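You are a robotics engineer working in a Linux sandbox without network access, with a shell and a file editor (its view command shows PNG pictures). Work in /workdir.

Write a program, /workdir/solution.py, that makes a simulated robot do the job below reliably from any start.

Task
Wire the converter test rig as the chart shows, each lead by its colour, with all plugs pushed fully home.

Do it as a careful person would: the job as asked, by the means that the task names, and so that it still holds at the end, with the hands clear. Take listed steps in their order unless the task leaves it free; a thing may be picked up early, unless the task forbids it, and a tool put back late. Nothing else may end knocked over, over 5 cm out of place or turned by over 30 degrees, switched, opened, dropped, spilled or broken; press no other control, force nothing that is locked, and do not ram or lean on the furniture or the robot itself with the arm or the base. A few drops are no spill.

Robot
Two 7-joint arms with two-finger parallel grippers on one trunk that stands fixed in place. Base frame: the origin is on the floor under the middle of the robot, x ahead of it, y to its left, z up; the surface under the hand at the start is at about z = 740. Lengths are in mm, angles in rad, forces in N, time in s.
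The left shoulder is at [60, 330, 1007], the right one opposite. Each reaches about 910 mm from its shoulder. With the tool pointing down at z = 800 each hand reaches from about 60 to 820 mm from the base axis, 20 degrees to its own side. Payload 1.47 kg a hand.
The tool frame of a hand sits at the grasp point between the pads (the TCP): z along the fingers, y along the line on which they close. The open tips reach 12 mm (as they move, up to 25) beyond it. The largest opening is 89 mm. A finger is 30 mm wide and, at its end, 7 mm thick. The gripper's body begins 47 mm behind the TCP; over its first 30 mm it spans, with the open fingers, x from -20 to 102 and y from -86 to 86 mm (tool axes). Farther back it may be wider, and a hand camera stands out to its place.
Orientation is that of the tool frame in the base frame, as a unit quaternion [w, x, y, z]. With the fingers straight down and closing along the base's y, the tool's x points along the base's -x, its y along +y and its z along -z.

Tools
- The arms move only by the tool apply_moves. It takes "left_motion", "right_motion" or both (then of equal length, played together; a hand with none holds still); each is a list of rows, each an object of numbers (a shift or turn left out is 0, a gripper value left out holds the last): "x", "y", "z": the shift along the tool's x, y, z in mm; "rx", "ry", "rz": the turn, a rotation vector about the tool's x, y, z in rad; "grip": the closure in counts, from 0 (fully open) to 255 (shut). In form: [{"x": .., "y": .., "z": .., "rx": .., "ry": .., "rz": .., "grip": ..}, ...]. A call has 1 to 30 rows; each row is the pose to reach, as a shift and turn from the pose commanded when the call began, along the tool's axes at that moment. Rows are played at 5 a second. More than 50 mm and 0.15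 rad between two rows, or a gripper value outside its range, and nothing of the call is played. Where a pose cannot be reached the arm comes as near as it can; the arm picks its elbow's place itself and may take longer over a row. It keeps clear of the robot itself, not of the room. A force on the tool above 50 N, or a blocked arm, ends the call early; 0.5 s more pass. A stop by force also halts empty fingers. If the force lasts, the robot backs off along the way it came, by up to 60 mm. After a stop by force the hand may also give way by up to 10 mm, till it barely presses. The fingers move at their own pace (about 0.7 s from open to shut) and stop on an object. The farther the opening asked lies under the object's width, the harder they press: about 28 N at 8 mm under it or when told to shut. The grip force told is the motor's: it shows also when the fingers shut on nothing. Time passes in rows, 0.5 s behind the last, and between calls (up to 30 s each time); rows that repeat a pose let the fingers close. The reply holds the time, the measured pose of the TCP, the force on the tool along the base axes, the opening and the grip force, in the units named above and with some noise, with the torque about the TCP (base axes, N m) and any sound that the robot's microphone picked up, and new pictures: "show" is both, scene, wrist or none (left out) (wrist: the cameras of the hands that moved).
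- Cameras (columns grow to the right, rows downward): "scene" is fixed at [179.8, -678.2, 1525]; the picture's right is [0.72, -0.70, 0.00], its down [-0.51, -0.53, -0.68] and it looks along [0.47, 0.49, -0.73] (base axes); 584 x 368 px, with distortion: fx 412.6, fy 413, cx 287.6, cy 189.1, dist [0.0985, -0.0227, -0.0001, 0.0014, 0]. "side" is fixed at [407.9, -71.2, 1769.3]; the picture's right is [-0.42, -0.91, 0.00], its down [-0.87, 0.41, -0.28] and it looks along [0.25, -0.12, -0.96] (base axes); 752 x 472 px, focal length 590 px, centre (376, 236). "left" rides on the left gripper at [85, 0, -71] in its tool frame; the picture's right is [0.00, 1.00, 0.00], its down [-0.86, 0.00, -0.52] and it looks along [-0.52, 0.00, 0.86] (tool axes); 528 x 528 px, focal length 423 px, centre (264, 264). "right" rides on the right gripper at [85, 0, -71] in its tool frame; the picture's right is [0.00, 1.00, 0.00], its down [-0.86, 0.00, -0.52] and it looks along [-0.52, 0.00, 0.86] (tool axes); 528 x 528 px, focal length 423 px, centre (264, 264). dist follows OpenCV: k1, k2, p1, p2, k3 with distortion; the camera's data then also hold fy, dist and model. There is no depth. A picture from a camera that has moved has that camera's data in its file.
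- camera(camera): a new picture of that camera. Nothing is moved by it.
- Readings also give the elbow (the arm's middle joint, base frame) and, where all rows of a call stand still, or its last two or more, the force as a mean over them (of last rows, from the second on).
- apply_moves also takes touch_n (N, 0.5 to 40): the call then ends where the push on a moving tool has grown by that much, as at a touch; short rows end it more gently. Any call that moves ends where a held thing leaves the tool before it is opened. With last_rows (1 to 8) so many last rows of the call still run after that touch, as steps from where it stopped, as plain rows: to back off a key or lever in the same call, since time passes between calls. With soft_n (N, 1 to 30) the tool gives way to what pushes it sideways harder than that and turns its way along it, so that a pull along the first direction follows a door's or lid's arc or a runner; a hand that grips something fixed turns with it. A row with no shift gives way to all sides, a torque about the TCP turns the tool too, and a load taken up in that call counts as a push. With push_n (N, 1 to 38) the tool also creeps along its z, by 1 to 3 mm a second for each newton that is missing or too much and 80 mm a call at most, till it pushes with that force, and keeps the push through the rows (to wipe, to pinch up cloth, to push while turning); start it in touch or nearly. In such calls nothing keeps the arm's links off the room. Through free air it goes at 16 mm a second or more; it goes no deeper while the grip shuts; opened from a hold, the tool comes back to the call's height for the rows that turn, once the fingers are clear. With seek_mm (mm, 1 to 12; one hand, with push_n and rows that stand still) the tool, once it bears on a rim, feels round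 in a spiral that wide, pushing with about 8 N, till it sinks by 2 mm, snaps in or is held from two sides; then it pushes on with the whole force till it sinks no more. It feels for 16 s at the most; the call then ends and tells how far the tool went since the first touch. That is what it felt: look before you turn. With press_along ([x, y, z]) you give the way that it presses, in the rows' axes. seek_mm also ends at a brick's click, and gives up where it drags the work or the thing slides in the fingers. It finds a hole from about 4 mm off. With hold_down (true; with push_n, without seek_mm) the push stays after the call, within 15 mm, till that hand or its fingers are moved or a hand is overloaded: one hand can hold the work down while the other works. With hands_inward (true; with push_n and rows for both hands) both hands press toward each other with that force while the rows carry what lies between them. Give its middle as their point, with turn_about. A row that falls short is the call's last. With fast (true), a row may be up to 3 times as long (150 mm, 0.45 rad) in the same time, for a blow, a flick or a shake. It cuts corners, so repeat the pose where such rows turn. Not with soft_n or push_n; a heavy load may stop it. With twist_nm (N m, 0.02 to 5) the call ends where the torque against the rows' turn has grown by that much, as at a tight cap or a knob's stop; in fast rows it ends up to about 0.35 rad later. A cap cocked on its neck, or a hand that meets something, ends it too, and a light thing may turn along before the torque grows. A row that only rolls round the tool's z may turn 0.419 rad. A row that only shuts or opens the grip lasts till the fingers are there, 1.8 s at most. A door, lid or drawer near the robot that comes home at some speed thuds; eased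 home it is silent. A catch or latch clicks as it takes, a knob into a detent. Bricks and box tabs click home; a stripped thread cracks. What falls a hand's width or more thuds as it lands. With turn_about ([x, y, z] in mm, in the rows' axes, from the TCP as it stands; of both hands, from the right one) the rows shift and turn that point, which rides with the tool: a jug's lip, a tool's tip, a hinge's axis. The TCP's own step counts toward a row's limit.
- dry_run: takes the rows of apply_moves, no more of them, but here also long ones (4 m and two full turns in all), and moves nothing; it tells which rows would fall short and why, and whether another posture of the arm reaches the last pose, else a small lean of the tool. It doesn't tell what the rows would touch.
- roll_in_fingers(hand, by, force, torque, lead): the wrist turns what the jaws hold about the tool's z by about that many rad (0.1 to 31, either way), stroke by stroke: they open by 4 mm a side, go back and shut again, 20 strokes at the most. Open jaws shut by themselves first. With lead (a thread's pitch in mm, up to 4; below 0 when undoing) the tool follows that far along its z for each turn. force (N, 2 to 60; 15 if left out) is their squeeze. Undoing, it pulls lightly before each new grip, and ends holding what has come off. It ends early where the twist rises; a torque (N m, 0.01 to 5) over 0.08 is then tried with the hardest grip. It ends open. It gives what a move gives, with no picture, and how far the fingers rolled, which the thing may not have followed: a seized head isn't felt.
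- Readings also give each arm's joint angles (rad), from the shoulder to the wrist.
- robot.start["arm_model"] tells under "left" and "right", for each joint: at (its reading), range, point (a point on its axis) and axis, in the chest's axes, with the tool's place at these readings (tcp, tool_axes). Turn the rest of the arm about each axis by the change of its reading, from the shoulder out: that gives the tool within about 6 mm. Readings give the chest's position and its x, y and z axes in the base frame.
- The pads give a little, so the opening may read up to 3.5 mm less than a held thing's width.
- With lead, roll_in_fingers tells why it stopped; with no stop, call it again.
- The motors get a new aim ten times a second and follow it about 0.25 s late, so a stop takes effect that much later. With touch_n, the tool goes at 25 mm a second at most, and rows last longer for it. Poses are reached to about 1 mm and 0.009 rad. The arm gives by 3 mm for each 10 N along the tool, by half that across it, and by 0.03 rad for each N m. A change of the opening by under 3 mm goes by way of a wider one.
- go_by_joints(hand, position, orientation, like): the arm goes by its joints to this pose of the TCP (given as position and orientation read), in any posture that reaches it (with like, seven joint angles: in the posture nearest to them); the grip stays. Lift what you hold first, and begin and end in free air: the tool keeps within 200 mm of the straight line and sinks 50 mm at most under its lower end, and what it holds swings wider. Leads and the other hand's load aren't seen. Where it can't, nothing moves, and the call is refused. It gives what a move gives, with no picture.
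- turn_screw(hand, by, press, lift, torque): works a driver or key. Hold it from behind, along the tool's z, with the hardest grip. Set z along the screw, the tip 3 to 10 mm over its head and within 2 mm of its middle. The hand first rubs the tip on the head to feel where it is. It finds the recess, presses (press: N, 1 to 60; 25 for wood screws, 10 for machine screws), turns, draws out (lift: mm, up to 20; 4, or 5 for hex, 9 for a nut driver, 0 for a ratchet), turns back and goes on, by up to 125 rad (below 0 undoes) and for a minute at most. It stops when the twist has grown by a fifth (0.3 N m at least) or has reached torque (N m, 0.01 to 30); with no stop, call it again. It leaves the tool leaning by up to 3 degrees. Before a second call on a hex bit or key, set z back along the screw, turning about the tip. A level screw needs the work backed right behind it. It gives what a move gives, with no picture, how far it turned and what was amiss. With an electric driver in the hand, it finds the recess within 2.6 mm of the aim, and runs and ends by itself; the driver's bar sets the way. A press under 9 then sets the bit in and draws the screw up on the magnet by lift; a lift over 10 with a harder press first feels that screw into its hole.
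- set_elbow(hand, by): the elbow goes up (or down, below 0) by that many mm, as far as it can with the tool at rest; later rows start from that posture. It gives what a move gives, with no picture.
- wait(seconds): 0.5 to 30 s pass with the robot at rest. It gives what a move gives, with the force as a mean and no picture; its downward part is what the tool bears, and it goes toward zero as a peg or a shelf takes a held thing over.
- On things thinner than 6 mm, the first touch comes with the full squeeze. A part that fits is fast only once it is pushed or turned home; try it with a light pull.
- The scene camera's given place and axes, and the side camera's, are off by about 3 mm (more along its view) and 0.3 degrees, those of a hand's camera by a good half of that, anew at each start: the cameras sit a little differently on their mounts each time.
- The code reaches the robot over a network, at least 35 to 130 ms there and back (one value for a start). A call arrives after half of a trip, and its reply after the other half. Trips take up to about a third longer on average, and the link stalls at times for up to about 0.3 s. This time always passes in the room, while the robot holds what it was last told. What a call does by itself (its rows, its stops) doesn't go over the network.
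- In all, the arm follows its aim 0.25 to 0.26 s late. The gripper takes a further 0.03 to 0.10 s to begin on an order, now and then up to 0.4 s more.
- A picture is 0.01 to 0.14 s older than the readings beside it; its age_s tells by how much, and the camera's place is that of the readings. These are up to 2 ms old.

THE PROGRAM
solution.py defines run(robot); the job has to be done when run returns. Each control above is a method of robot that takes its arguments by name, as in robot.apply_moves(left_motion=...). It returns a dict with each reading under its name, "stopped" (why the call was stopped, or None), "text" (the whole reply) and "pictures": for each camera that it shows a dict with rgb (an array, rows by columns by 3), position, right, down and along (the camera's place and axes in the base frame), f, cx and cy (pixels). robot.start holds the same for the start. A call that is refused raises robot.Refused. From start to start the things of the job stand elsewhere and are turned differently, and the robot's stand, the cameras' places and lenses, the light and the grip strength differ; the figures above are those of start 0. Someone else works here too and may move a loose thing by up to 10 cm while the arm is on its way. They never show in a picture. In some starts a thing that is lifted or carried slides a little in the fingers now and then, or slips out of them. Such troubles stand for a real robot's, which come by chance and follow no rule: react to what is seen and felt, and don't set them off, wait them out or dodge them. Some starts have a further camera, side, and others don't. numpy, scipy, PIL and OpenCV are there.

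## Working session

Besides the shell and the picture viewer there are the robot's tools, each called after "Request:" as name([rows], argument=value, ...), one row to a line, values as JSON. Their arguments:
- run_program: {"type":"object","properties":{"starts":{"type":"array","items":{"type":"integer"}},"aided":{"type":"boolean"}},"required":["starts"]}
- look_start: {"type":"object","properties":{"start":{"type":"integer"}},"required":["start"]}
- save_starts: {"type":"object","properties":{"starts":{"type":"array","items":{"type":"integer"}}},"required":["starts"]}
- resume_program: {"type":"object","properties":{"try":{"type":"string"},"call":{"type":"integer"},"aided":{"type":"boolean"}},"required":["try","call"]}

Start 0 reads:
time_s: 0.0
left_position: [460.1, 48.6, 983.7]
left_orientation: [0.0, 0.0, 1.0, 0.0]
left_ft_force: [0.0, 0.7, 0.8]
left_ft_torque: [0.01, -0.01, 0.01]
left_width: 88.6
left_grip_force: 0.1
left_joint angles: [0.426, 0.054, 0.192, 1.929, -0.012, 1.159, -2.52]
left_elbow: [117.3, 293.1, 1298.2]
right_position: [383.8, -258.8, 1113.8]
right_orientation: [0.001, 0.001, 1.0, 0.0]
right_ft_force: [-0.2, -0.7, -0.1]
right_ft_torque: [-0.03, 0.0, -0.02]
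right_width: 88.7
right_grip_force: 0.0
right_joint angles: [1.311, -0.724, -0.693, 2.047, -0.442, 1.681, -2.438]
right_elbow: [49.8, -496.6, 1255.4]
chest position: [-0.2, 0.1, 1007.0]
chest axes: [[1.0, -0.0004, 0.0], [0.0004, 1.0, 0.0], [0.0, 0.0, 1.0]]
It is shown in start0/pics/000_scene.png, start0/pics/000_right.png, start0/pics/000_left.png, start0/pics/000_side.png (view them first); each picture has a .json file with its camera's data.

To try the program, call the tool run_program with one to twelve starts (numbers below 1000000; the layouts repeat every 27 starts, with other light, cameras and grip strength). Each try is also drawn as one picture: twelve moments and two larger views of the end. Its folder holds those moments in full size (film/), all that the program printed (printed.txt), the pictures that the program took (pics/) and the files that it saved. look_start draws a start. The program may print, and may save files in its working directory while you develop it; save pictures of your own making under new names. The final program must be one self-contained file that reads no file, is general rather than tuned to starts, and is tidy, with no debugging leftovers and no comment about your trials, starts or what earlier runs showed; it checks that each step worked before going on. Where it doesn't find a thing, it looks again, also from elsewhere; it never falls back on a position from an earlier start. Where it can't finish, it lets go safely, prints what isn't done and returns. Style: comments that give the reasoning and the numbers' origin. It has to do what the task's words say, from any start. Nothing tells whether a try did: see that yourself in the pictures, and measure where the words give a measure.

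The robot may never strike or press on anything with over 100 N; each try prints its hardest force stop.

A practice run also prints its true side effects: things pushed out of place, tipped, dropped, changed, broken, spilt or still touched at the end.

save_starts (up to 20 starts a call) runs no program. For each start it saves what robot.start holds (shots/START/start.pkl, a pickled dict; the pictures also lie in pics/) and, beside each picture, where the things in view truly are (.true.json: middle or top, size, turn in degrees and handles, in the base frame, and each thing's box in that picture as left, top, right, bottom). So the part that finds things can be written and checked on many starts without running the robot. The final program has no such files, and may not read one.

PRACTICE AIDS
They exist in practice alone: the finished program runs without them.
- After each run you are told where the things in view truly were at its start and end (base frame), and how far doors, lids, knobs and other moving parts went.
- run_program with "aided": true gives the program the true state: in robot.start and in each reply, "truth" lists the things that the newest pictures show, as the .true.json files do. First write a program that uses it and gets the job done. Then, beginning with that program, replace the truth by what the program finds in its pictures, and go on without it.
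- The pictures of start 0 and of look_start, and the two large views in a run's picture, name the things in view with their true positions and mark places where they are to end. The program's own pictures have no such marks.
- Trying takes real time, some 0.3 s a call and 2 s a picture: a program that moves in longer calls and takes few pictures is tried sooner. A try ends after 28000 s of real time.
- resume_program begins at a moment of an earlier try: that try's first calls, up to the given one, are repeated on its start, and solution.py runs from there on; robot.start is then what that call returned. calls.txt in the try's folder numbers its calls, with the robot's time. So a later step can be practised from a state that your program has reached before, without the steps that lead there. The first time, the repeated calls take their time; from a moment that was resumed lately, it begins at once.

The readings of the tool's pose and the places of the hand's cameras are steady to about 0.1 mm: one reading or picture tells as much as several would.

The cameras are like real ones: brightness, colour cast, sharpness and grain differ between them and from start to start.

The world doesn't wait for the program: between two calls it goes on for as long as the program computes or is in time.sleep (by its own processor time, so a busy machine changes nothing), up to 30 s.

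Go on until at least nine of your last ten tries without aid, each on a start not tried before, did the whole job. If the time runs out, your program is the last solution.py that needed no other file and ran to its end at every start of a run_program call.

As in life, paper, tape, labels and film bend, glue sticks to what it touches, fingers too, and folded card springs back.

```bash
cd /workdir; ls -laR . | head -60; for f in start0/pics/*.json; do echo $f; cat $f; echo; done; nproc; python3 -V
```

```text
.:
total 16
drwxr-xr-x  4 agent agent 4096 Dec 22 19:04 .
drwxr-xr-x 22 root  root  4096 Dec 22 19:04 ..
drwxr-xr-x  2 agent agent 4096 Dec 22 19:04 pics
drwxr-xr-x  3 agent agent 4096 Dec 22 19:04 start0

./pics:
total 8
drwxr-xr-x 2 agent agent 4096 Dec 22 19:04 .
drwxr-xr-x 4 agent agent 4096 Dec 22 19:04 ..

./start0:
total 12
drwxr-xr-x 3 agent agent 4096 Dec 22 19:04 .
drwxr-xr-x 4 agent agent 4096 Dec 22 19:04 ..
drwxr-xr-x 2 agent agent 4096 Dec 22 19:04 pics

./start0/pics:
total 1424
drwxr-xr-x 2 agent agent   4096 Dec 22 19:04 .
drwxr-xr-x 3 agent agent   4096 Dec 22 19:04 ..
-rw-r--r-- 1 agent agent    192 Jan  1  1970 000_left.json
-rw-r--r-- 1 agent agent 322639 Jan  1  1970 000_left.png
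-rw-r--r-- 1 agent agent    193 Jan  1  1970 000_right.json
-rw-r--r-- 1 agent agent 319110 Jan  1  1970 000_right.png
-rw-r--r-- 1 agent agent    276 Jan  1  1970 000_scene.json
-rw-r--r-- 1 agent agent 308033 Jan  1  1970 000_scene.png
-rw-r--r-- 1 agent agent    197 Jan  1  1970 000_side.json
-rw-r--r-- 1 agent agent 476023 Jan  1  1970 000_side.png
start0/pics/000_left.json
{"position": [374.8, 48.5, 1054.2], "right": [0.0003, 1.0, 0.0016], "down": [0.8562, -0.0011, 0.5168], "along": [0.5168, 0.0011, -0.8562], "f": 422.6, "cx": 264.0, "cy": 264.0, "age_s": 0.015}
start0/pics/000_right.json
{"position": [298.9, -258.2, 1184.3], "right": [0.0015, 1.0, 0.0007], "down": [0.8554, -0.0016, 0.518], "along": [0.518, -0.0001, -0.8554], "f": 422.6, "cx": 264.0, "cy": 264.0, "age_s": 0.039}
start0/pics/000_scene.json
{"position": [179.8, -678.2, 1525.0], "right": [0.7172, -0.6968, 0.0], "down": [-0.5118, -0.5268, -0.6786], "along": [0.4729, 0.4867, -0.7345], "f": 412.6, "cx": 287.6, "cy": 189.1, "fy": 413.0, "dist": [0.0985, -0.0227, -0.0001, 0.0014, 0], "model": "radial", "age_s": 0.048}
start0/pics/000_side.json
{"position": [407.9, -71.2, 1769.3], "right": [-0.4224, -0.9064, 0.0], "down": [-0.8705, 0.4056, -0.2787], "along": [0.2526, -0.1177, -0.9604], "f": 590.4, "cx": 376.0, "cy": 236.0, "age_s": 0.024}
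2
Python 3.13.15
```

View /workdir/start0/pics/000_scene.png

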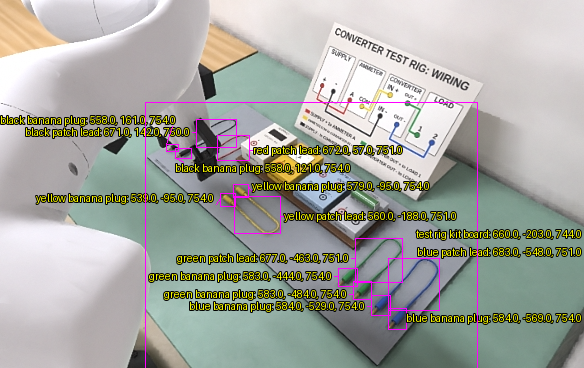

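View /workdir/start0/pics/000_right.png

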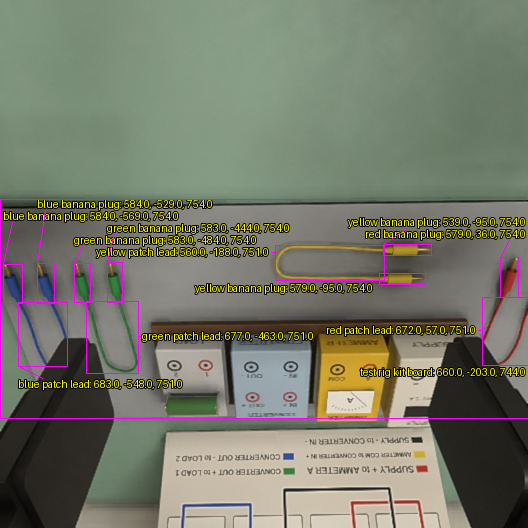

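View /workdir/start0/pics/000_left.png

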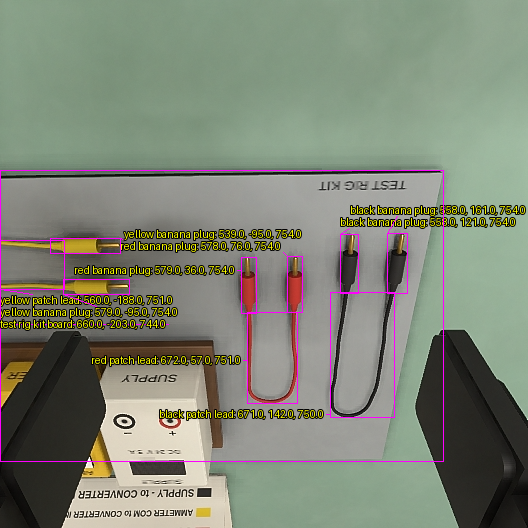

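View /workdir/start0/pics/000_side.png

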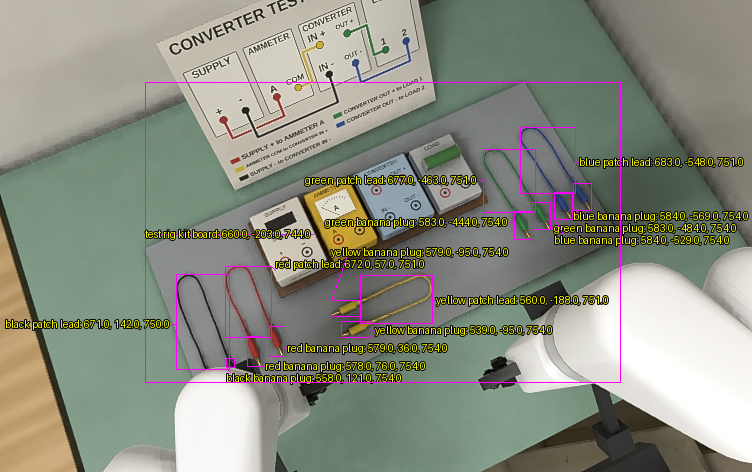

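Request:
save_starts(starts=[0,1,2,3,4,5,6,7,8,9,10,11,12,13,14,15,16,17,18,19])

```text
shots/0: start.pkl, pics/000_scene.true.json, pics/000_right.true.json, pics/000_left.true.json, pics/000_side.true.json
shots/1: start.pkl, pics/000_scene.true.json, pics/000_right.true.json, pics/000_left.true.json, pics/000_side.true.json
shots/2: start.pkl, pics/000_scene.true.json, pics/000_right.true.json, pics/000_left.true.json, pics/000_side.true.json
shots/3: start.pkl, pics/000_scene.true.json, pics/000_right.true.json, pics/000_left.true.json, pics/000_side.true.json
shots/4: start.pkl, pics/000_scene.true.json, pics/000_right.true.json, pics/000_left.true.json, pics/000_side.true.json
shots/5: start.pkl, pics/000_scene.true.json, pics/000_right.true.json, pics/000_left.true.json, pics/000_side.true.json
shots/6: start.pkl, pics/000_scene.true.json, pics/000_right.true.json, pics/000_left.true.json, pics/000_side.true.json
shots/7: start.pkl, pics/000_scene.true.json, pics/000_right.true.json, pics/000_left.true.json, pics/000_side.true.json
shots/8: start.pkl, pics/000_scene.true.json, pics/000_right.true.json, pics/000_left.true.json, pics/000_side.true.json
shots/9: start.pkl, pics/000_scene.true.json, pics/000_right.true.json, pics/000_left.true.json, pics/000_side.true.json
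shots/10: start.pkl, pics/000_scene.true.json, pics/000_right.true.json, pics/000_left.true.json, pics/000_side.true.json
shots/11: start.pkl, pics/000_scene.true.json, pics/000_right.true.json, pics/000_left.true.json, pics/000_side.true.json
shots/12: start.pkl, pics/000_scene.true.json, pics/000_right.true.json, pics/000_left.true.json, pics/000_side.true.json
shots/13: start.pkl, pics/000_scene.true.json, pics/000_right.true.json, pics/000_left.true.json, pics/000_side.true.json
shots/14: start.pkl, pics/000_scene.true.json, pics/000_right.true.json, pics/000_left.true.json, pics/000_side.true.json
shots/15: start.pkl, pics/000_scene.true.json, pics/000_right.true.json, pics/000_left.true.json, pics/000_side.true.json
shots/16: start.pkl, pics/000_scene.true.json, pics/000_right.true.json, pics/000_left.true.json, pics/000_side.true.json
shots/17: start.pkl, pics/000_scene.true.json, pics/000_right.true.json, pics/000_left.true.json, pics/000_side.true.json
shots/18: start.pkl, pics/000_scene.true.json, pics/000_right.true.json, pics/000_left.true.json, pics/000_side.true.json
shots/19: start.pkl, pics/000_scene.true.json, pics/000_right.true.json, pics/000_left.true.json, pics/000_side.true.json
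```

Request:
save_starts(starts=[20,21,22,23,24,25,26,27,28,29,30,31,32,33,34,35,36,37,38,39])

```text
shots/20: start.pkl, pics/000_scene.true.json, pics/000_right.true.json, pics/000_left.true.json, pics/000_side.true.json
shots/21: start.pkl, pics/000_scene.true.json, pics/000_right.true.json, pics/000_left.true.json, pics/000_side.true.json
shots/22: start.pkl, pics/000_scene.true.json, pics/000_right.true.json, pics/000_left.true.json, pics/000_side.true.json
shots/23: start.pkl, pics/000_scene.true.json, pics/000_right.true.json, pics/000_left.true.json, pics/000_side.true.json
shots/24: start.pkl, pics/000_scene.true.json, pics/000_right.true.json, pics/000_left.true.json, pics/000_side.true.json
shots/25: start.pkl, pics/000_scene.true.json, pics/000_right.true.json, pics/000_left.true.json, pics/000_side.true.json
shots/26: start.pkl, pics/000_scene.true.json, pics/000_right.true.json, pics/000_left.true.json, pics/000_side.true.json
shots/27: start.pkl, pics/000_scene.true.json, pics/000_right.true.json, pics/000_left.true.json, pics/000_side.true.json
shots/28: start.pkl, pics/000_scene.true.json, pics/000_right.true.json, pics/000_left.true.json, pics/000_side.true.json
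shots/29: start.pkl, pics/000_scene.true.json, pics/000_right.true.json, pics/000_left.true.json, pics/000_side.true.json
shots/30: start.pkl, pics/000_scene.true.json, pics/000_right.true.json, pics/000_left.true.json, pics/000_side.true.json
shots/31: start.pkl, pics/000_scene.true.json, pics/000_right.true.json, pics/000_left.true.json, pics/000_side.true.json
shots/32: start.pkl, pics/000_scene.true.json, pics/000_right.true.json, pics/000_left.true.json, pics/000_side.true.json
shots/33: start.pkl, pics/000_scene.true.json, pics/000_right.true.json, pics/000_left.true.json, pics/000_side.true.json
shots/34: start.pkl, pics/000_scene.true.json, pics/000_right.true.json, pics/000_left.true.json, pics/000_side.true.json
shots/35: start.pkl, pics/000_scene.true.json, pics/000_right.true.json, pics/000_left.true.json, pics/000_side.true.json
shots/36: start.pkl, pics/000_scene.true.json, pics/000_right.true.json, pics/000_left.true.json, pics/000_side.true.json
shots/37: start.pkl, pics/000_scene.true.json, pics/000_right.true.json, pics/000_left.true.json, pics/000_side.true.json
shots/38: start.pkl, pics/000_scene.true.json, pics/000_right.true.json, pics/000_left.true.json, pics/000_side.true.json
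shots/39: start.pkl, pics/000_scene.true.json, pics/000_right.true.json, pics/000_left.true.json, pics/000_side.true.json
```

```bash
cd /workdir; ls shots/0 shots/0/pics; cat shots/0/pics/000_side.true.json; python3 -c "
import pickle
s=pickle.load(open('shots/0/start.pkl','rb'))
for k,v in s.items():
    if k=='pictures':
        for c,p in v.items(): print(c,{a:(b if a!='rgb' else b.shape) for a,b in p.items()})
    else: print(k,repr(v))
"
```

```text
shots/0:
pics
start.pkl

shots/0/pics:
000_left.json
000_left.png
000_left.true.json
000_right.json
000_right.png
000_right.true.json
000_scene.json
000_scene.png
000_scene.true.json
000_side.json
000_side.png
000_side.true.json
{"time_s": 0.0, "things": [{"name": "red patch lead", "centre": [672.0, 57.0, 751.0], "corners": [[604.0, 36.0, 754.0], [724.0, 40.0, 750.0], [722.0, 72.0, 750.0], [604.0, 76.0, 754.0]], "top_z": 754.0, "box": [225, 266, 271, 337]}, {"name": "red banana plug", "centre": [579.0, 36.0, 754.0], "size": [12.0, 12.0, 55.0], "yaw": -93.0, "tilt": 90, "foot_top_z": [748.0, 760.0], "box": [269, 326, 283, 356]}, {"name": "red banana plug", "centre": [578.0, 76.0, 754.0], "size": [12.0, 12.0, 55.0], "yaw": 91.0, "tilt": 90, "foot_top_z": [748.0, 760.0], "box": [247, 336, 261, 366]}, {"name": "yellow patch lead", "centre": [560.0, -188.0, 751.0], "corners": [[544.0, -240.0, 750.0], [574.0, -243.0, 750.0], [580.0, -120.0, 754.0], [540.0, -120.0, 754.0]], "top_z": 754.0, "box": [360, 275, 432, 323]}, {"name": "yellow banana plug", "centre": [539.0, -95.0, 754.0], "size": [12.0, 12.0, 55.0], "yaw": 177.0, "tilt": 90, "foot_top_z": [748.0, 760.0], "box": [341, 321, 371, 337]}, {"name": "yellow banana plug", "centre": [579.0, -95.0, 754.0], "size": [12.0, 12.0, 55.0], "yaw": 4.0, "tilt": 90, "foot_top_z": [748.0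, 760.0], "box": [331, 300, 361, 316]}, {"name": "black patch lead", "centre": [671.0, 142.0, 750.0], "corners": [[583.0, 121.0, 754.0], [747.0, 128.0, 750.0], [747.0, 152.0, 750.0], [583.0, 161.0, 754.0]], "top_z": 754.0, "box": [176, 274, 229, 369]}, {"name": "black banana plug", "centre": [558.0, 121.0, 754.0], "size": [12.0, 12.0, 55.0], "yaw": -90.0, "tilt": 90, "foot_top_z": [748.0, 760.0], "box": [226, 358, 234, 367]}, {"name": "black banana plug", "centre": [558.0, 161.0, 754.0], "size": [12.0, 12.0, 55.0], "yaw": 91.0, "tilt": 90, "foot_top_z": [748.0, 760.0]}, {"name": "green patch lead", "centre": [677.0, -463.0, 751.0], "corners": [[609.0, -484.0, 754.0], [731.0, -475.0, 750.0], [733.0, -447.0, 750.0], [609.0, -444.0, 754.0]], "top_z": 754.0, "box": [483, 149, 535, 212]}, {"name": "green banana plug", "centre": [583.0, -484.0, 754.0], "size": [12.0, 12.0, 55.0], "yaw": -96.0, "tilt": 90, "foot_top_z": [748.0, 760.0], "box": [533, 202, 550, 229]}, {"name": "green banana plug", "centre": [583.0, -444.0, 754.0], "size": [12.0, 12.0, 55.0], "yaw": 96.0, "tilt": 90, "foot_top_z": [748.0, 760.0], "box": [514, 211, 531, 239]}, {"name": "blue patch lead", "centre": [683.0, -548.0, 751.0], "corners": [[610.0, -569.0, 754.0], [743.0, -559.0, 750.0], [743.0, -530.0, 750.0], [609.0, -529.0, 754.0]], "top_z": 754.0, "box": [520, 127, 575, 193]}, {"name": "blue banana plug", "centre": [584.0, -569.0, 754.0], "size": [12.0, 12.0, 55.0], "yaw": -91.0, "tilt": 90, "foot_top_z": [748.0, 760.0], "box": [573, 183, 591, 210]}, {"name": "blue banana plug", "centre": [584.0, -529.0, 754.0], "size": [12.0, 12.0, 55.0], "yaw": -90.0, "tilt": 90, "foot_top_z": [748.0, 760.0], "box": [554, 192, 572, 219]}, {"name": "test rig kit board", "centre": [660.0, -203.0, 744.0], "size": [780.0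, 350.0, 8.0], "yaw": -89.0, "tilt": 0, "foot_top_z": [740.0, 748.0], "box": [145, 82, 620, 382]}]}stopped None
text 'time_s: 0.0\nleft_position: [460.1, 48.6, 983.7]\nleft_orientation: [0.0, 0.0, 1.0, 0.0]\nleft_ft_force: [0.0, 0.7, 0.8]\nleft_ft_torque: [0.01, -0.01, 0.01]\nleft_width: 88.6\nleft_grip_force: 0.1\nleft_joint angles: [0.426, 0.054, 0.192, 1.929, -0.012, 1.159, -2.52]\nleft_elbow: [117.3, 293.1, 1298.2]\nright_position: [383.8, -258.8, 1113.8]\nright_orientation: [0.001, 0.001, 1.0, 0.0]\nright_ft_force: [-0.2, -0.7, -0.1]\nright_ft_torque: [-0.03, 0.0, -0.02]\nright_width: 88.7\nright_grip_force: 0.0\nright_joint angles: [1.311, -0.724, -0.693, 2.047, -0.442, 1.681, -2.438]\nright_elbow: [49.8, -496.6, 1255.4]\nchest position: [-0.2, 0.1, 1007.0]\nchest axes: [[1.0, -0.0004, 0.0], [0.0004, 1.0, 0.0], [0.0, 0.0, 1.0]]'
time_s 0.0
left_position [460.1, 48.6, 983.7]
left_orientation [0.0, 0.0, 1.0, 0.0]
left_ft_force [0.0, 0.7, 0.8]
left_ft_torque [0.01, -0.01, 0.01]
left_width 88.6
left_grip_force 0.1
left_joint angles [0.426, 0.054, 0.192, 1.929, -0.012, 1.159, -2.52]
left_elbow [117.3, 293.1, 1298.2]
right_position [383.8, -258.8, 1113.8]
right_orientation [0.001, 0.001, 1.0, 0.0]
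right_ft_force [-0.2, -0.7, -0.1]
right_ft_torque [-0.03, 0.0, -0.02]
right_width 88.7
right_grip_force 0.0
right_joint angles [1.311, -0.724, -0.693, 2.047, -0.442, 1.681, -2.438]
right_elbow [49.8, -496.6, 1255.4]
chest position [-0.2, 0.1, 1007.0]
chest axes [[1.0, -0.0004, 0.0], [0.0004, 1.0, 0.0], [0.0, 0.0, 1.0]]
scene {'position': array([ 179.8, -678.2, 1525. ]), 'right': array([ 0.7172, -0.6968,  0.    ]), 'down': array([-0.5118, -0.5268, -0.6786]), 'along': array([ 0.4729,  0.4867, -0.7345]), 'f': 412.6, 'cx': 287.6, 'cy': 189.1, 'fy': 413.0, 'dist': array([ 0.0985, -0.0227, -0.0001,  0.0014,  0.    ]), 'model': 'radial', 'age_s': 0.048, 'rgb': (368, 584, 3)}
right {'position': array([ 298.9, -258.2, 1184.3]), 'right': array([1.5e-03, 1.0e+00, 7.0e-04]), 'down': array([ 0.8554, -0.0016,  0.518 ]), 'along': array([ 5.180e-01, -1.000e-04, -8.554e-01]), 'f': 422.6, 'cx': 264.0, 'cy': 264.0, 'age_s': 0.039, 'rgb': (528, 528, 3)}
left {'position': array([ 374.8,   48.5, 1054.2]), 'right': array([3.0e-04, 1.0e+00, 1.6e-03]), 'down': array([ 0.8562, -0.0011,  0.5168]), 'along': array([ 0.5168,  0.0011, -0.8562]), 'f': 422.6, 'cx': 264.0, 'cy': 264.0, 'age_s': 0.015, 'rgb': (528, 528, 3)}
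side {'position': array([ 407.9,  -71.2, 1769.3]), 'right': array([-0.4224, -0.9064,  0.    ]), 'down': array([-0.8705,  0.4056, -0.2787]), 'along': array([ 0.2526, -0.1177, -0.9604]), 'f': 590.4, 'cx': 376.0, 'cy': 236.0, 'age_s': 0.024, 'rgb': (472, 752, 3)}
arm_model {'left': {'at': [0.42499, 0.0548, 0.19181, 1.92894, -0.01134, 1.15872, -2.52095], 'range': [[-3.05433, 3.05433], [-2.02458, 2.05949], [-3.05433, 3.05433], [-0.05236, 3.15905], [-3.05433, 3.05433], [-1.65806, 3.10669], [-3.05433, 3.05433]], 'point': [[60.0, 330.0, 0.0], [60.0, 330.0, 0.0], [74.6, 323.4, 292.6], [117.4, 293.0, 289.7], [398.4, 93.1, 223.6], [398.4, 93.1, 223.6], [460.2, 48.9, 126.6]], 'axis': [[0.0, 0.0, -1.0], [0.4123, 0.911, 0.0], [-0.05, 0.0226, -0.9985], [0.5781, 0.8159, -0.0105], [-0.7452, 0.5332, 0.4004], [0.5819, 0.8133, 0.0], [-0.0001, 0.0, 1.0]], 'slides': [False, False, False, False, False, False, False], 'tcp': [460.2, 48.9, -23.2], 'tool_axes': [[-1.0, 0.0004, -0.0001], [0.0004, 1.0, 0.0], [0.0001, 0.0, -1.0]]}, 'right': {'at': [1.31039, -0.72449, -0.69324, 2.0464, -0.44174, 1.68023, -2.43822], 'range': [[-3.05433, 3.05433], [-2.02458, 2.05949], [-3.05433, 3.05433], [-0.05236, 3.15905], [-3.05433, 3.05433], [-1.65806, 3.10669], [-3.05433, 3.05433]], 'point': [[60.0, -330.0, 0.0], [60.0, -330.0, 0.0], [10.0, -517.6, 219.4], [50.2, -497.1, 246.2], [325.5, -307.5, 353.6], [325.5, -307.5, 353.6], [383.7, -258.4, 256.7]], 'axis': [[0.0, 0.0, 1.0], [-0.9663, 0.2575, 0.0], [-0.1706, -0.6404, 0.7488], [-0.6201, 0.6604, 0.4235], [0.7589, 0.6418, 0.1103], [-0.6456, 0.7636, -0.0015], [0.0018, -0.0005, -1.0]], 'slides': [False, False, False, False, False, False, False], 'tcp': [384.0, -258.5, 106.9], 'tool_axes': [[-1.0, 0.0015, -0.0018], [0.0015, 1.0, -0.0005], [0.0018, -0.0005, -1.0]]}}
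```

```bash
cd /workdir; mkdir -p dev; cat > dev/mont.py <<'E'
import pickle,sys,numpy as np,cv2
def mont(ims,cols,scale=1):
    h=max(i.shape[0] for i in ims); w=max(i.shape[1] for i in ims)
    rows=(len(ims)+cols-1)//cols
    M=np.zeros((rows*h,cols*w,3),np.uint8)
    for k,i in enumerate(ims):
        M[k//cols*h:k//cols*h+i.shape[0],k%cols*w:k%cols*w+i.shape[1]]=i
    if scale!=1: M=cv2.resize(M,None,fx=scale,fy=scale,interpolation=cv2.INTER_CUBIC if scale>1 else cv2.INTER_AREA)
    return M
if __name__=='__main__':
    cam=sys.argv[1]; ims=[]
    for s in sys.argv[4:]:
        d=pickle.load(open(f'shots/{s}/start.pkl','rb'))
        if cam not in d['pictures']: continue
        im=d['pictures'][cam]['rgb'][:,:,::-1].copy()
        cv2.putText(im,s,(5,20),0,0.7,(0,0,255),2); ims.append(im)
    cv2.imwrite(sys.argv[2],mont(ims,int(sys.argv[3])))
E
python3 dev/mont.py side dev/m1.png 3 0 1 2 3 4 5 6 7 8; python3 dev/mont.py scene dev/m2.png 3 0 1 2 3 4 5 6 7 8 9 10 11
python3 - <<'E'
import pickle,json,glob
for s in range(40):
    d=pickle.load(open(f'shots/{s}/start.pkl','rb'))
    th={}
    for f in glob.glob(f'shots/{s}/pics/*.true.json'):
        for t in json.load(open(f))['things']:
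            th[(t['name'],tuple(t['centre']))]=t
    b=[t for t in th.values() if 'board' in t['name']][0]
    print(s,list(d['pictures']),d['left_position'],d['right_position'],b['centre'],b['size'],b['yaw'],len(th),set(t['name'] for t in th.values() if 'plug' not in t['name'] and 'lead' not in t['name']), d['chest position'])
E
```

```text
0 ['scene', 'right', 'left', 'side'] [460.1, 48.6, 983.7] [383.8, -258.8, 1113.8] [660.0, -203.0, 744.0] [780.0, 350.0, 8.0] -89.0 16 {'test rig kit board'} [-0.2, 0.1, 1007.0]
1 ['scene', 'right', 'left', 'side'] [391.0, -18.3, 1113.6] [459.0, -428.1, 1055.3] [613.0, -247.0, 744.0] [780.0, 350.0, 8.0] -93.0 16 {'test rig kit board'} [-0.1, 0.0, 1007.0]
2 ['scene', 'right', 'left', 'side'] [389.6, -41.1, 1092.2] [452.6, -453.7, 1049.2] [656.0, -284.0, 744.0] [780.0, 350.0, 8.0] -89.0 16 {'test rig kit board'} [-0.0, -0.0, 1007.0]
3 ['scene', 'right', 'left', 'side'] [462.2, -20.6, 1023.2] [446.1, -460.1, 1036.8] [585.0, -287.0, 744.0] [780.0, 350.0, 8.0] -83.0 16 {'test rig kit board'} [0.0, -0.1, 1007.0]
4 ['scene', 'right', 'left', 'side'] [388.8, 47.8, 1056.5] [473.9, -403.1, 1033.2] [653.0, -160.0, 744.0] [780.0, 350.0, 8.0] -91.0 16 {'test rig kit board'} [0.0, 0.1, 1007.2]
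5 ['scene', 'right', 'left', 'side'] [387.2, 57.0, 1102.7] [452.2, -372.3, 1032.7] [590.0, -231.0, 744.0] [780.0, 350.0, 8.0] -85.0 16 {'test rig kit board'} [0.1, -0.1, 1007.1]
6 ['scene', 'right', 'left', 'side'] [389.5, 40.9, 1067.8] [414.5, -336.6, 1041.8] [647.0, -241.0, 744.0] [780.0, 350.0, 8.0] -94.0 16 {'test rig kit board'} [-0.1, -0.1, 1007.2]
7 ['scene', 'right', 'left', 'side'] [505.5, -9.8, 1036.8] [465.6, -386.8, 1007.4] [633.0, -240.0, 744.0] [780.0, 350.0, 8.0] -91.0 16 {'test rig kit board'} [0.0, 0.2, 1007.0]Traceback (most recent call last):
  File "<stdin>", line 8, in <module>
IndexError: list index out of range
```

View /workdir/dev/m1.png

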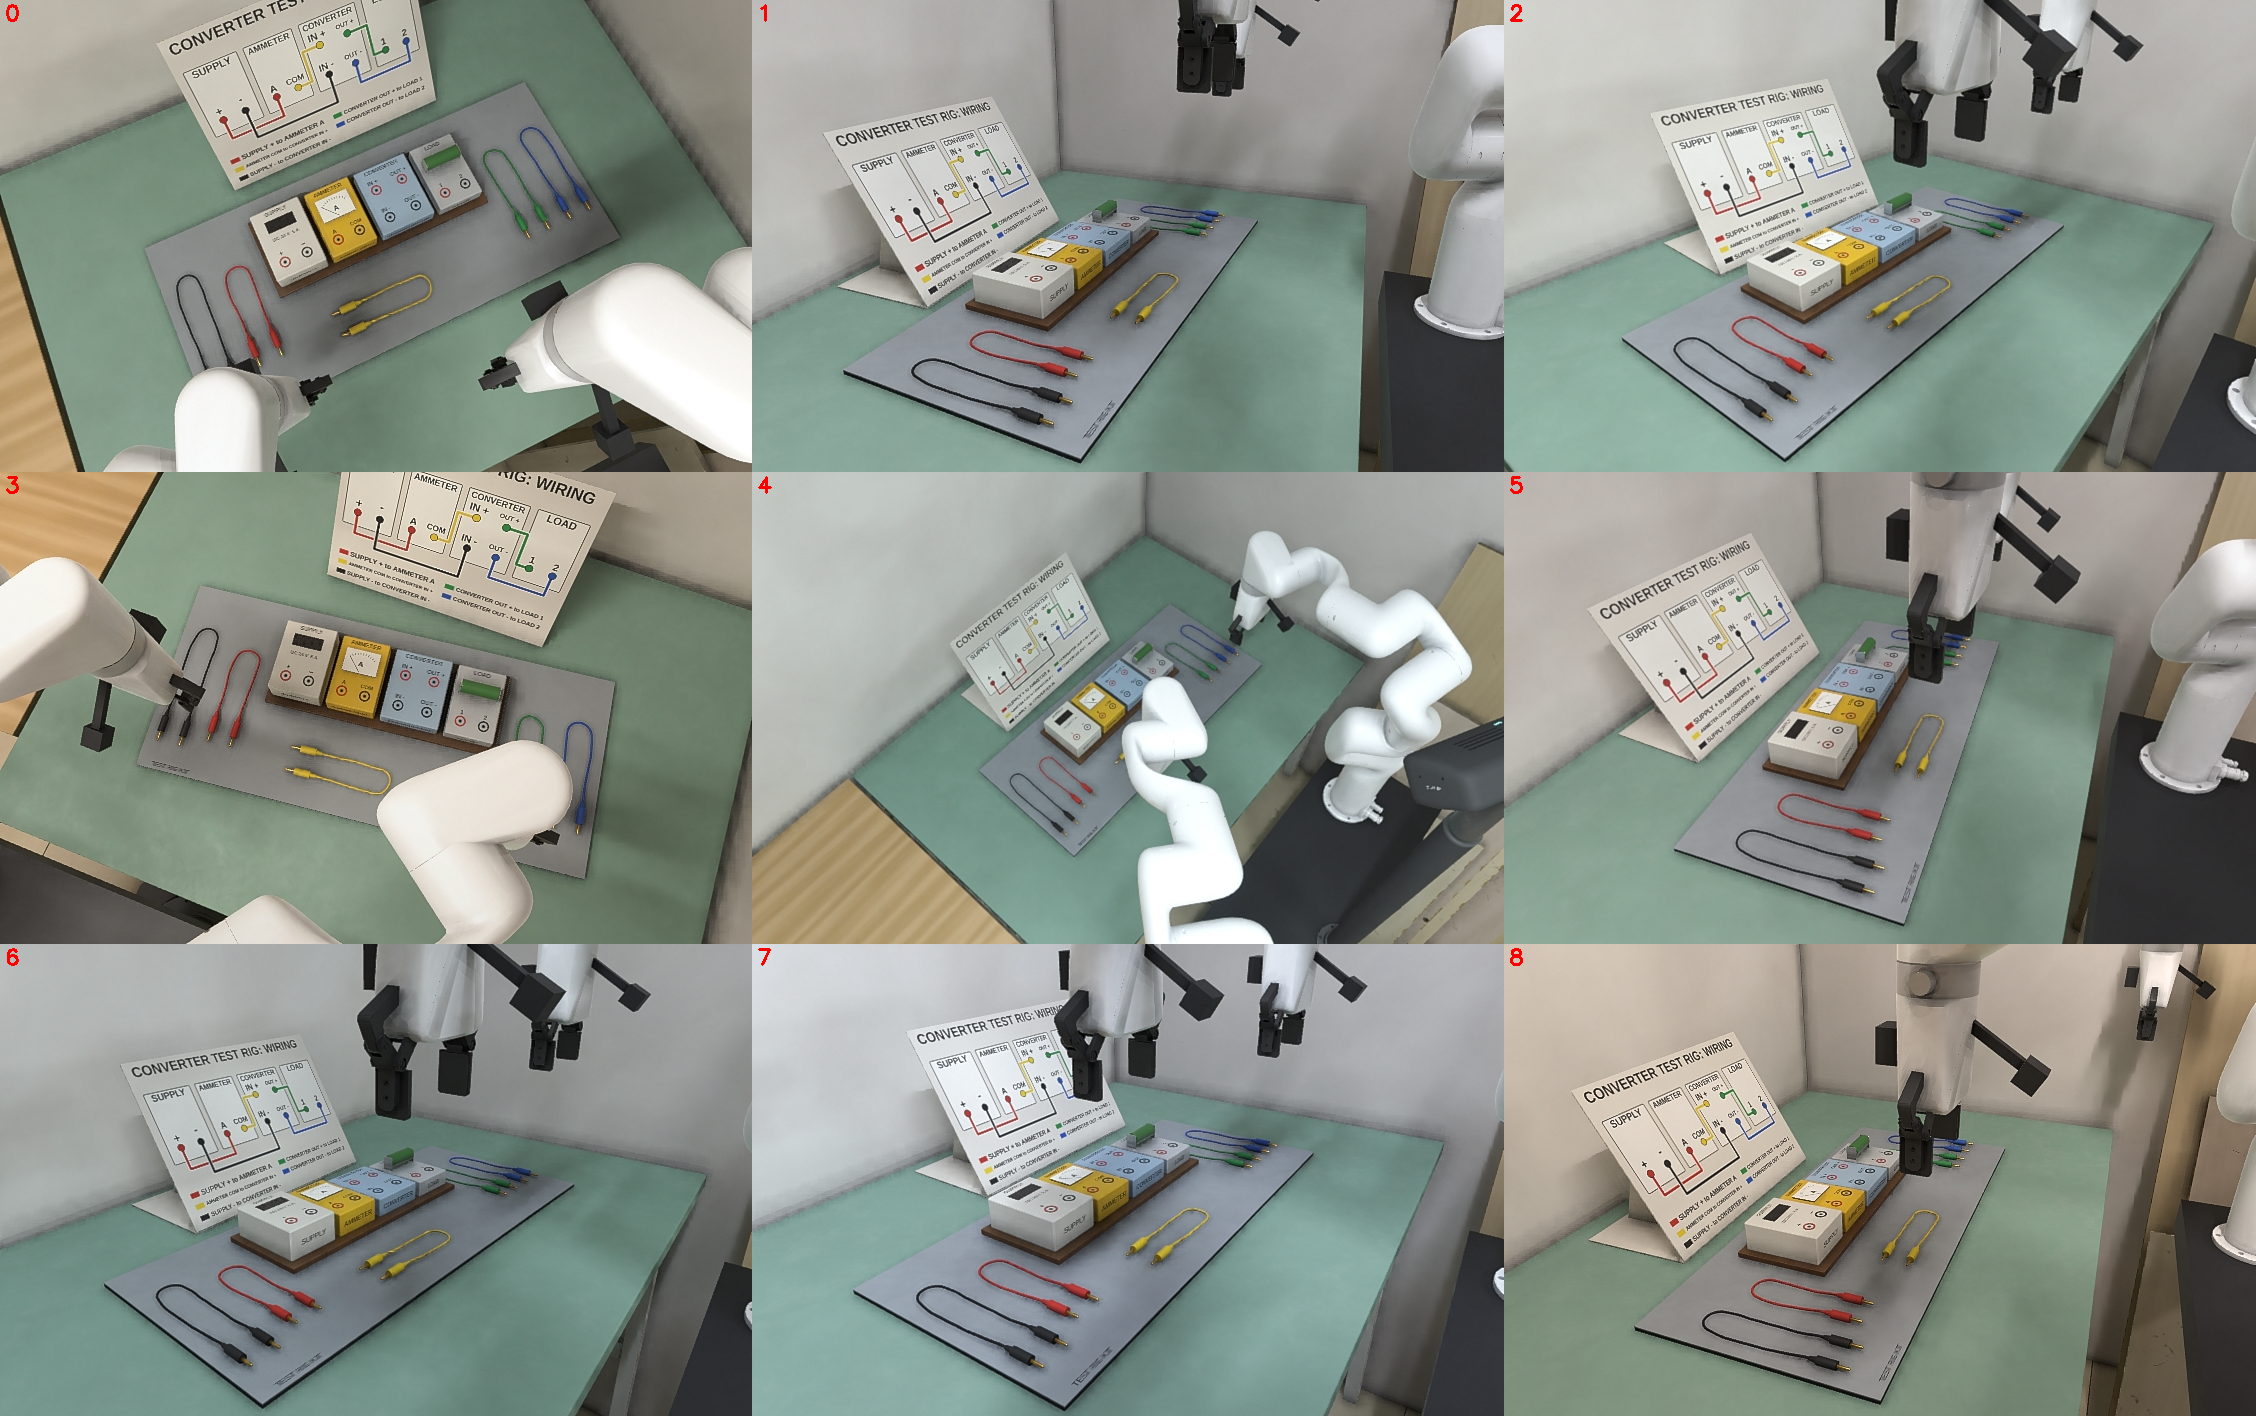

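View /workdir/dev/m2.png

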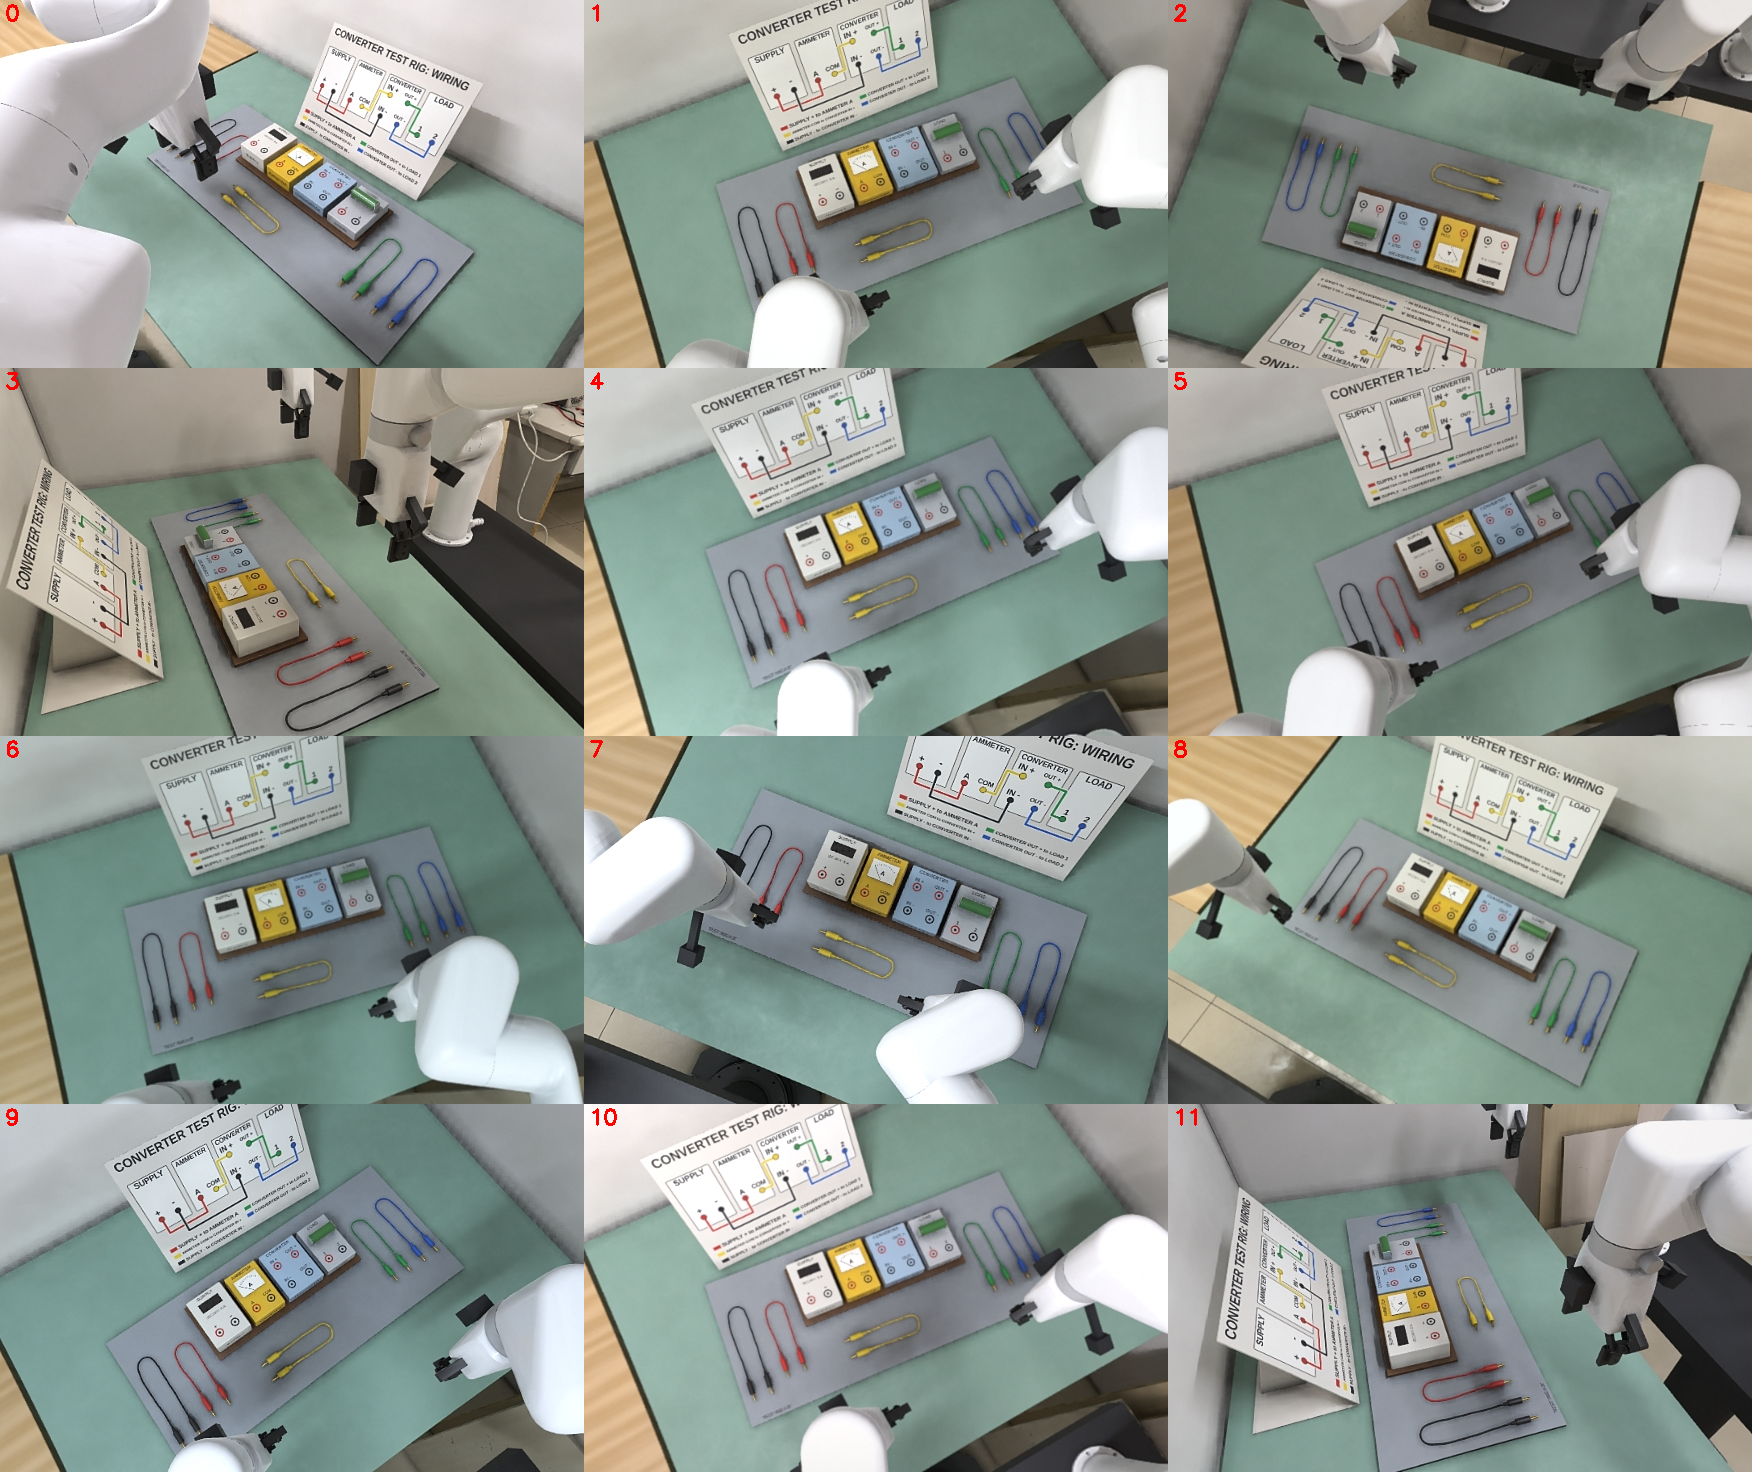

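```bash
cd /workdir; python3 - <<'E'
import pickle,json,glob,numpy as np
for s in range(40):
    d=pickle.load(open(f'shots/{s}/start.pkl','rb'))
    th={}
    for f in glob.glob(f'shots/{s}/pics/*.true.json'):
        for t in json.load(open(f))['things']:
            th[(t['name'],tuple(t['centre']))]=t
    b=[t for t in th.values() if 'board' in t['name']]
    if not b: print(s,'noboard',list(d['pictures']),len(th)); continue
    b=b[0]
    print(s,len(d['pictures']),d['left_position'],d['right_position'],b['centre'],b['yaw'],len(th),set(t['name'] for t in th.values() if 'plug' not in t['name'] and 'lead' not in t['name'] and 'board' not in t['name']))
    a=np.radians(b['yaw']+90); R=np.array([[np.cos(a),np.sin(a)],[-np.sin(a),np.cos(a)]])
    if s<12: print('    ',[(t['name'][:3],*np.round(R@(np.array(t['centre'][:2])-b['centre'][:2])).astype(int).tolist()) for t in sorted(th.values(),key=lambda t:t['name']) if 'plug' in t['name']])
E
python3 dev/mont.py scene dev/m2.png 4 12 13 14 15 16 17 18 19 20 21 22 23 24 25 26 27;python3 dev/mont.py left dev/m1.png 4 0 1 2 3 4 5 6 7 8 9 10 11
```

```text
0 4 [460.1, 48.6, 983.7] [383.8, -258.8, 1113.8] [660.0, -203.0, 744.0] -89.0 16 set()
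     [('bla', -96, 326), ('bla', -96, 366), ('blu', -82, -365), ('blu', -82, -325), ('gre', -82, -280), ('gre', -81, -240), ('red', -77, 240), ('red', -77, 280), ('yel', -119, 110), ('yel', -79, 109)]
1 4 [391.0, -18.3, 1113.6] [459.0, -428.1, 1055.3] [613.0, -247.0, 744.0] -93.0 16 set()
     [('bla', -99, 325), ('bla', -99, 365), ('blu', -80, -365), ('blu', -80, -325), ('gre', -80, -280), ('gre', -81, -240), ('red', -80, 240), ('red', -80, 280), ('yel', -120, 110), ('yel', -80, 110)]
2 4 [389.6, -41.1, 1092.2] [452.6, -453.7, 1049.2] [656.0, -284.0, 744.0] -89.0 16 set()
     [('bla', -96, 326), ('bla', -96, 366), ('blu', -82, -364), ('blu', -82, -324), ('gre', -82, -279), ('gre', -81, -239), ('red', -77, 241), ('red', -77, 280), ('yel', -119, 111), ('yel', -79, 110)]
3 4 [462.2, -20.6, 1023.2] [446.1, -460.1, 1036.8] [585.0, -287.0, 744.0] -83.0 16 set()
     [('bla', -97, 326), ('bla', -97, 366), ('blu', -82, -364), ('blu', -81, -325), ('gre', -81, -279), ('gre', -81, -239), ('red', -78, 241), ('red', -77, 281), ('yel', -119, 110), ('yel', -79, 110)]
4 4 [388.8, 47.8, 1056.5] [473.9, -403.1, 1033.2] [653.0, -160.0, 744.0] -91.0 16 set()
     [('bla', -98, 325), ('bla', -97, 365), ('blu', -82, -364), ('blu', -81, -324), ('gre', -81, -280), ('gre', -81, -239), ('red', -78, 240), ('red', -78, 280), ('yel', -119, 110), ('yel', -79, 110)]
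5 4 [387.2, 57.0, 1102.7] [452.2, -372.3, 1032.7] [590.0, -231.0, 744.0] -85.0 16 set()
     [('bla', -99, 325), ('bla', -100, 365), ('blu', -79, -364), ('blu', -79, -324), ('gre', -79, -280), ('gre', -79, -240), ('red', -79, 240), ('red', -80, 280), ('yel', -120, 110), ('yel', -80, 109)]
6 4 [389.5, 40.9, 1067.8] [414.5, -336.6, 1041.8] [647.0, -241.0, 744.0] -94.0 16 set()
     [('bla', -99, 325), ('bla', -99, 365), ('blu', -80, -365), ('blu', -79, -325), ('gre', -80, -280), ('gre', -79, -240), ('red', -79, 240), ('red', -79, 280), ('yel', -120, 109), ('yel', -80, 110)]
7 4 [505.5, -9.8, 1036.8] [465.6, -386.8, 1007.4] [633.0, -240.0, 744.0] -91.0 16 set()
     [('bla', -103, 324), ('bla', -102, 364), ('blu', -77, -365), ('blu', -77, -325), ('gre', -77, -280), ('gre', -78, -240), ('red', -82, 240), ('red', -82, 280), ('yel', -121, 109), ('yel', -81, 109)]
8 noboard ['scene', 'right', 'left', 'side'] 15
9 noboard ['scene', 'right', 'left', 'side'] 15
10 4 [384.5, 74.2, 1092.3] [421.7, -309.3, 1021.4] [635.0, -131.0, 744.0] -96.0 16 set()
     [('bla', -100, 325), ('bla', -99, 366), ('blu', -79, -364), ('blu', -80, -324), ('gre', -79, -280), ('gre', -79, -240), ('red', -80, 240), ('red', -79, 280), ('yel', -120, 110), ('yel', -80, 110)]
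11 4 [539.9, 89.5, 1011.8] [463.7, -442.3, 1039.5] [693.0, -289.0, 744.0] -91.0 16 set()
     [('bla', -98, 325), ('bla', -97, 365), ('blu', -82, -364), ('blu', -81, -324), ('gre', -81, -279), ('gre', -81, -239), ('red', -78, 241), ('red', -78, 281), ('yel', -119, 110), ('yel', -79, 110)]
12 noboard ['scene', 'right', 'left', 'side'] 15
13 noboard ['scene', 'right', 'left', 'side'] 15
14 4 [528.6, 74.3, 1104.5] [428.1, -401.9, 1005.9] [697.0, -260.0, 744.0] -95.0 16 set()
15 4 [388.9, 47.3, 1047.9] [289.3, -658.3, 1012.1] [644.0, -154.0, 744.0] -85.0 16 set()
16 noboard ['scene', 'right', 'left', 'side'] 15
17 noboard ['scene', 'right', 'left', 'side'] 16
18 noboard ['scene', 'right', 'left', 'side'] 16
19 4 [380.1, 94.5, 1107.4] [468.1, -386.0, 1061.0] [683.0, -171.0, 744.0] -89.0 16 set()
20 4 [487.2, 75.4, 1079.9] [444.0, -329.1, 1017.6] [696.0, -216.0, 744.0] -93.0 16 set()
21 4 [459.1, 58.7, 1034.7] [376.5, -269.0, 1098.4] [637.0, -227.0, 744.0] -85.0 16 set()
22 4 [389.7, 41.4, 1054.0] [489.3, -431.4, 1009.9] [618.0, -191.0, 744.0] -89.0 16 set()
23 4 [448.6, 114.2, 1048.0] [463.2, -358.9, 1029.5] [682.0, -152.0, 744.0] -86.0 16 set()
24 noboard ['scene', 'right', 'left', 'side'] 16
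25 noboard ['scene', 'right', 'left', 'side'] 16
26 noboard ['scene', 'right', 'left', 'side'] 16
27 4 [388.1, 52.3, 1067.4] [477.7, -327.9, 1037.8] [660.0, -203.0, 744.0] -89.0 16 set()
28 4 [388.8, 46.2, 1100.2] [419.9, -407.0, 1020.5] [613.0, -247.0, 744.0] -93.0 16 set()
29 4 [462.5, -12.2, 1067.7] [397.4, -493.0, 1039.7] [656.0, -284.0, 744.0] -89.0 16 set()
30 4 [462.7, 0.2, 1039.9] [387.0, -391.7, 1071.5] [585.0, -286.0, 744.0] -83.0 16 set()
31 4 [389.9, 35.2, 1051.7] [472.3, -268.6, 1024.9] [653.0, -161.0, 744.0] -91.0 16 set()
32 noboard ['scene', 'right', 'left', 'side'] 16
33 4 [462.9, 0.7, 1030.4] [465.2, -441.0, 1006.7] [647.0, -241.0, 744.0] -94.0 16 set()
34 4 [462.7, -6.6, 1104.1] [470.1, -405.1, 1069.4] [633.0, -240.0, 744.0] -91.0 16 set()
35 4 [386.9, 60.1, 1062.0] [416.3, -334.2, 1068.9] [686.0, -184.0, 744.0] -89.0 16 set()
36 4 [386.7, 61.1, 1081.4] [412.7, -365.7, 1048.9] [693.0, -235.0, 744.0] -88.0 16 set()
37 noboard ['scene', 'right', 'left', 'side'] 15
38 4 [462.7, -8.4, 1021.9] [435.0, -320.3, 1011.2] [693.0, -289.0, 744.0] -91.0 16 set()
39 4 [383.9, 76.5, 1091.2] [548.6, -329.3, 1032.8] [680.0, -128.0, 744.0] -88.0 16 set()
```

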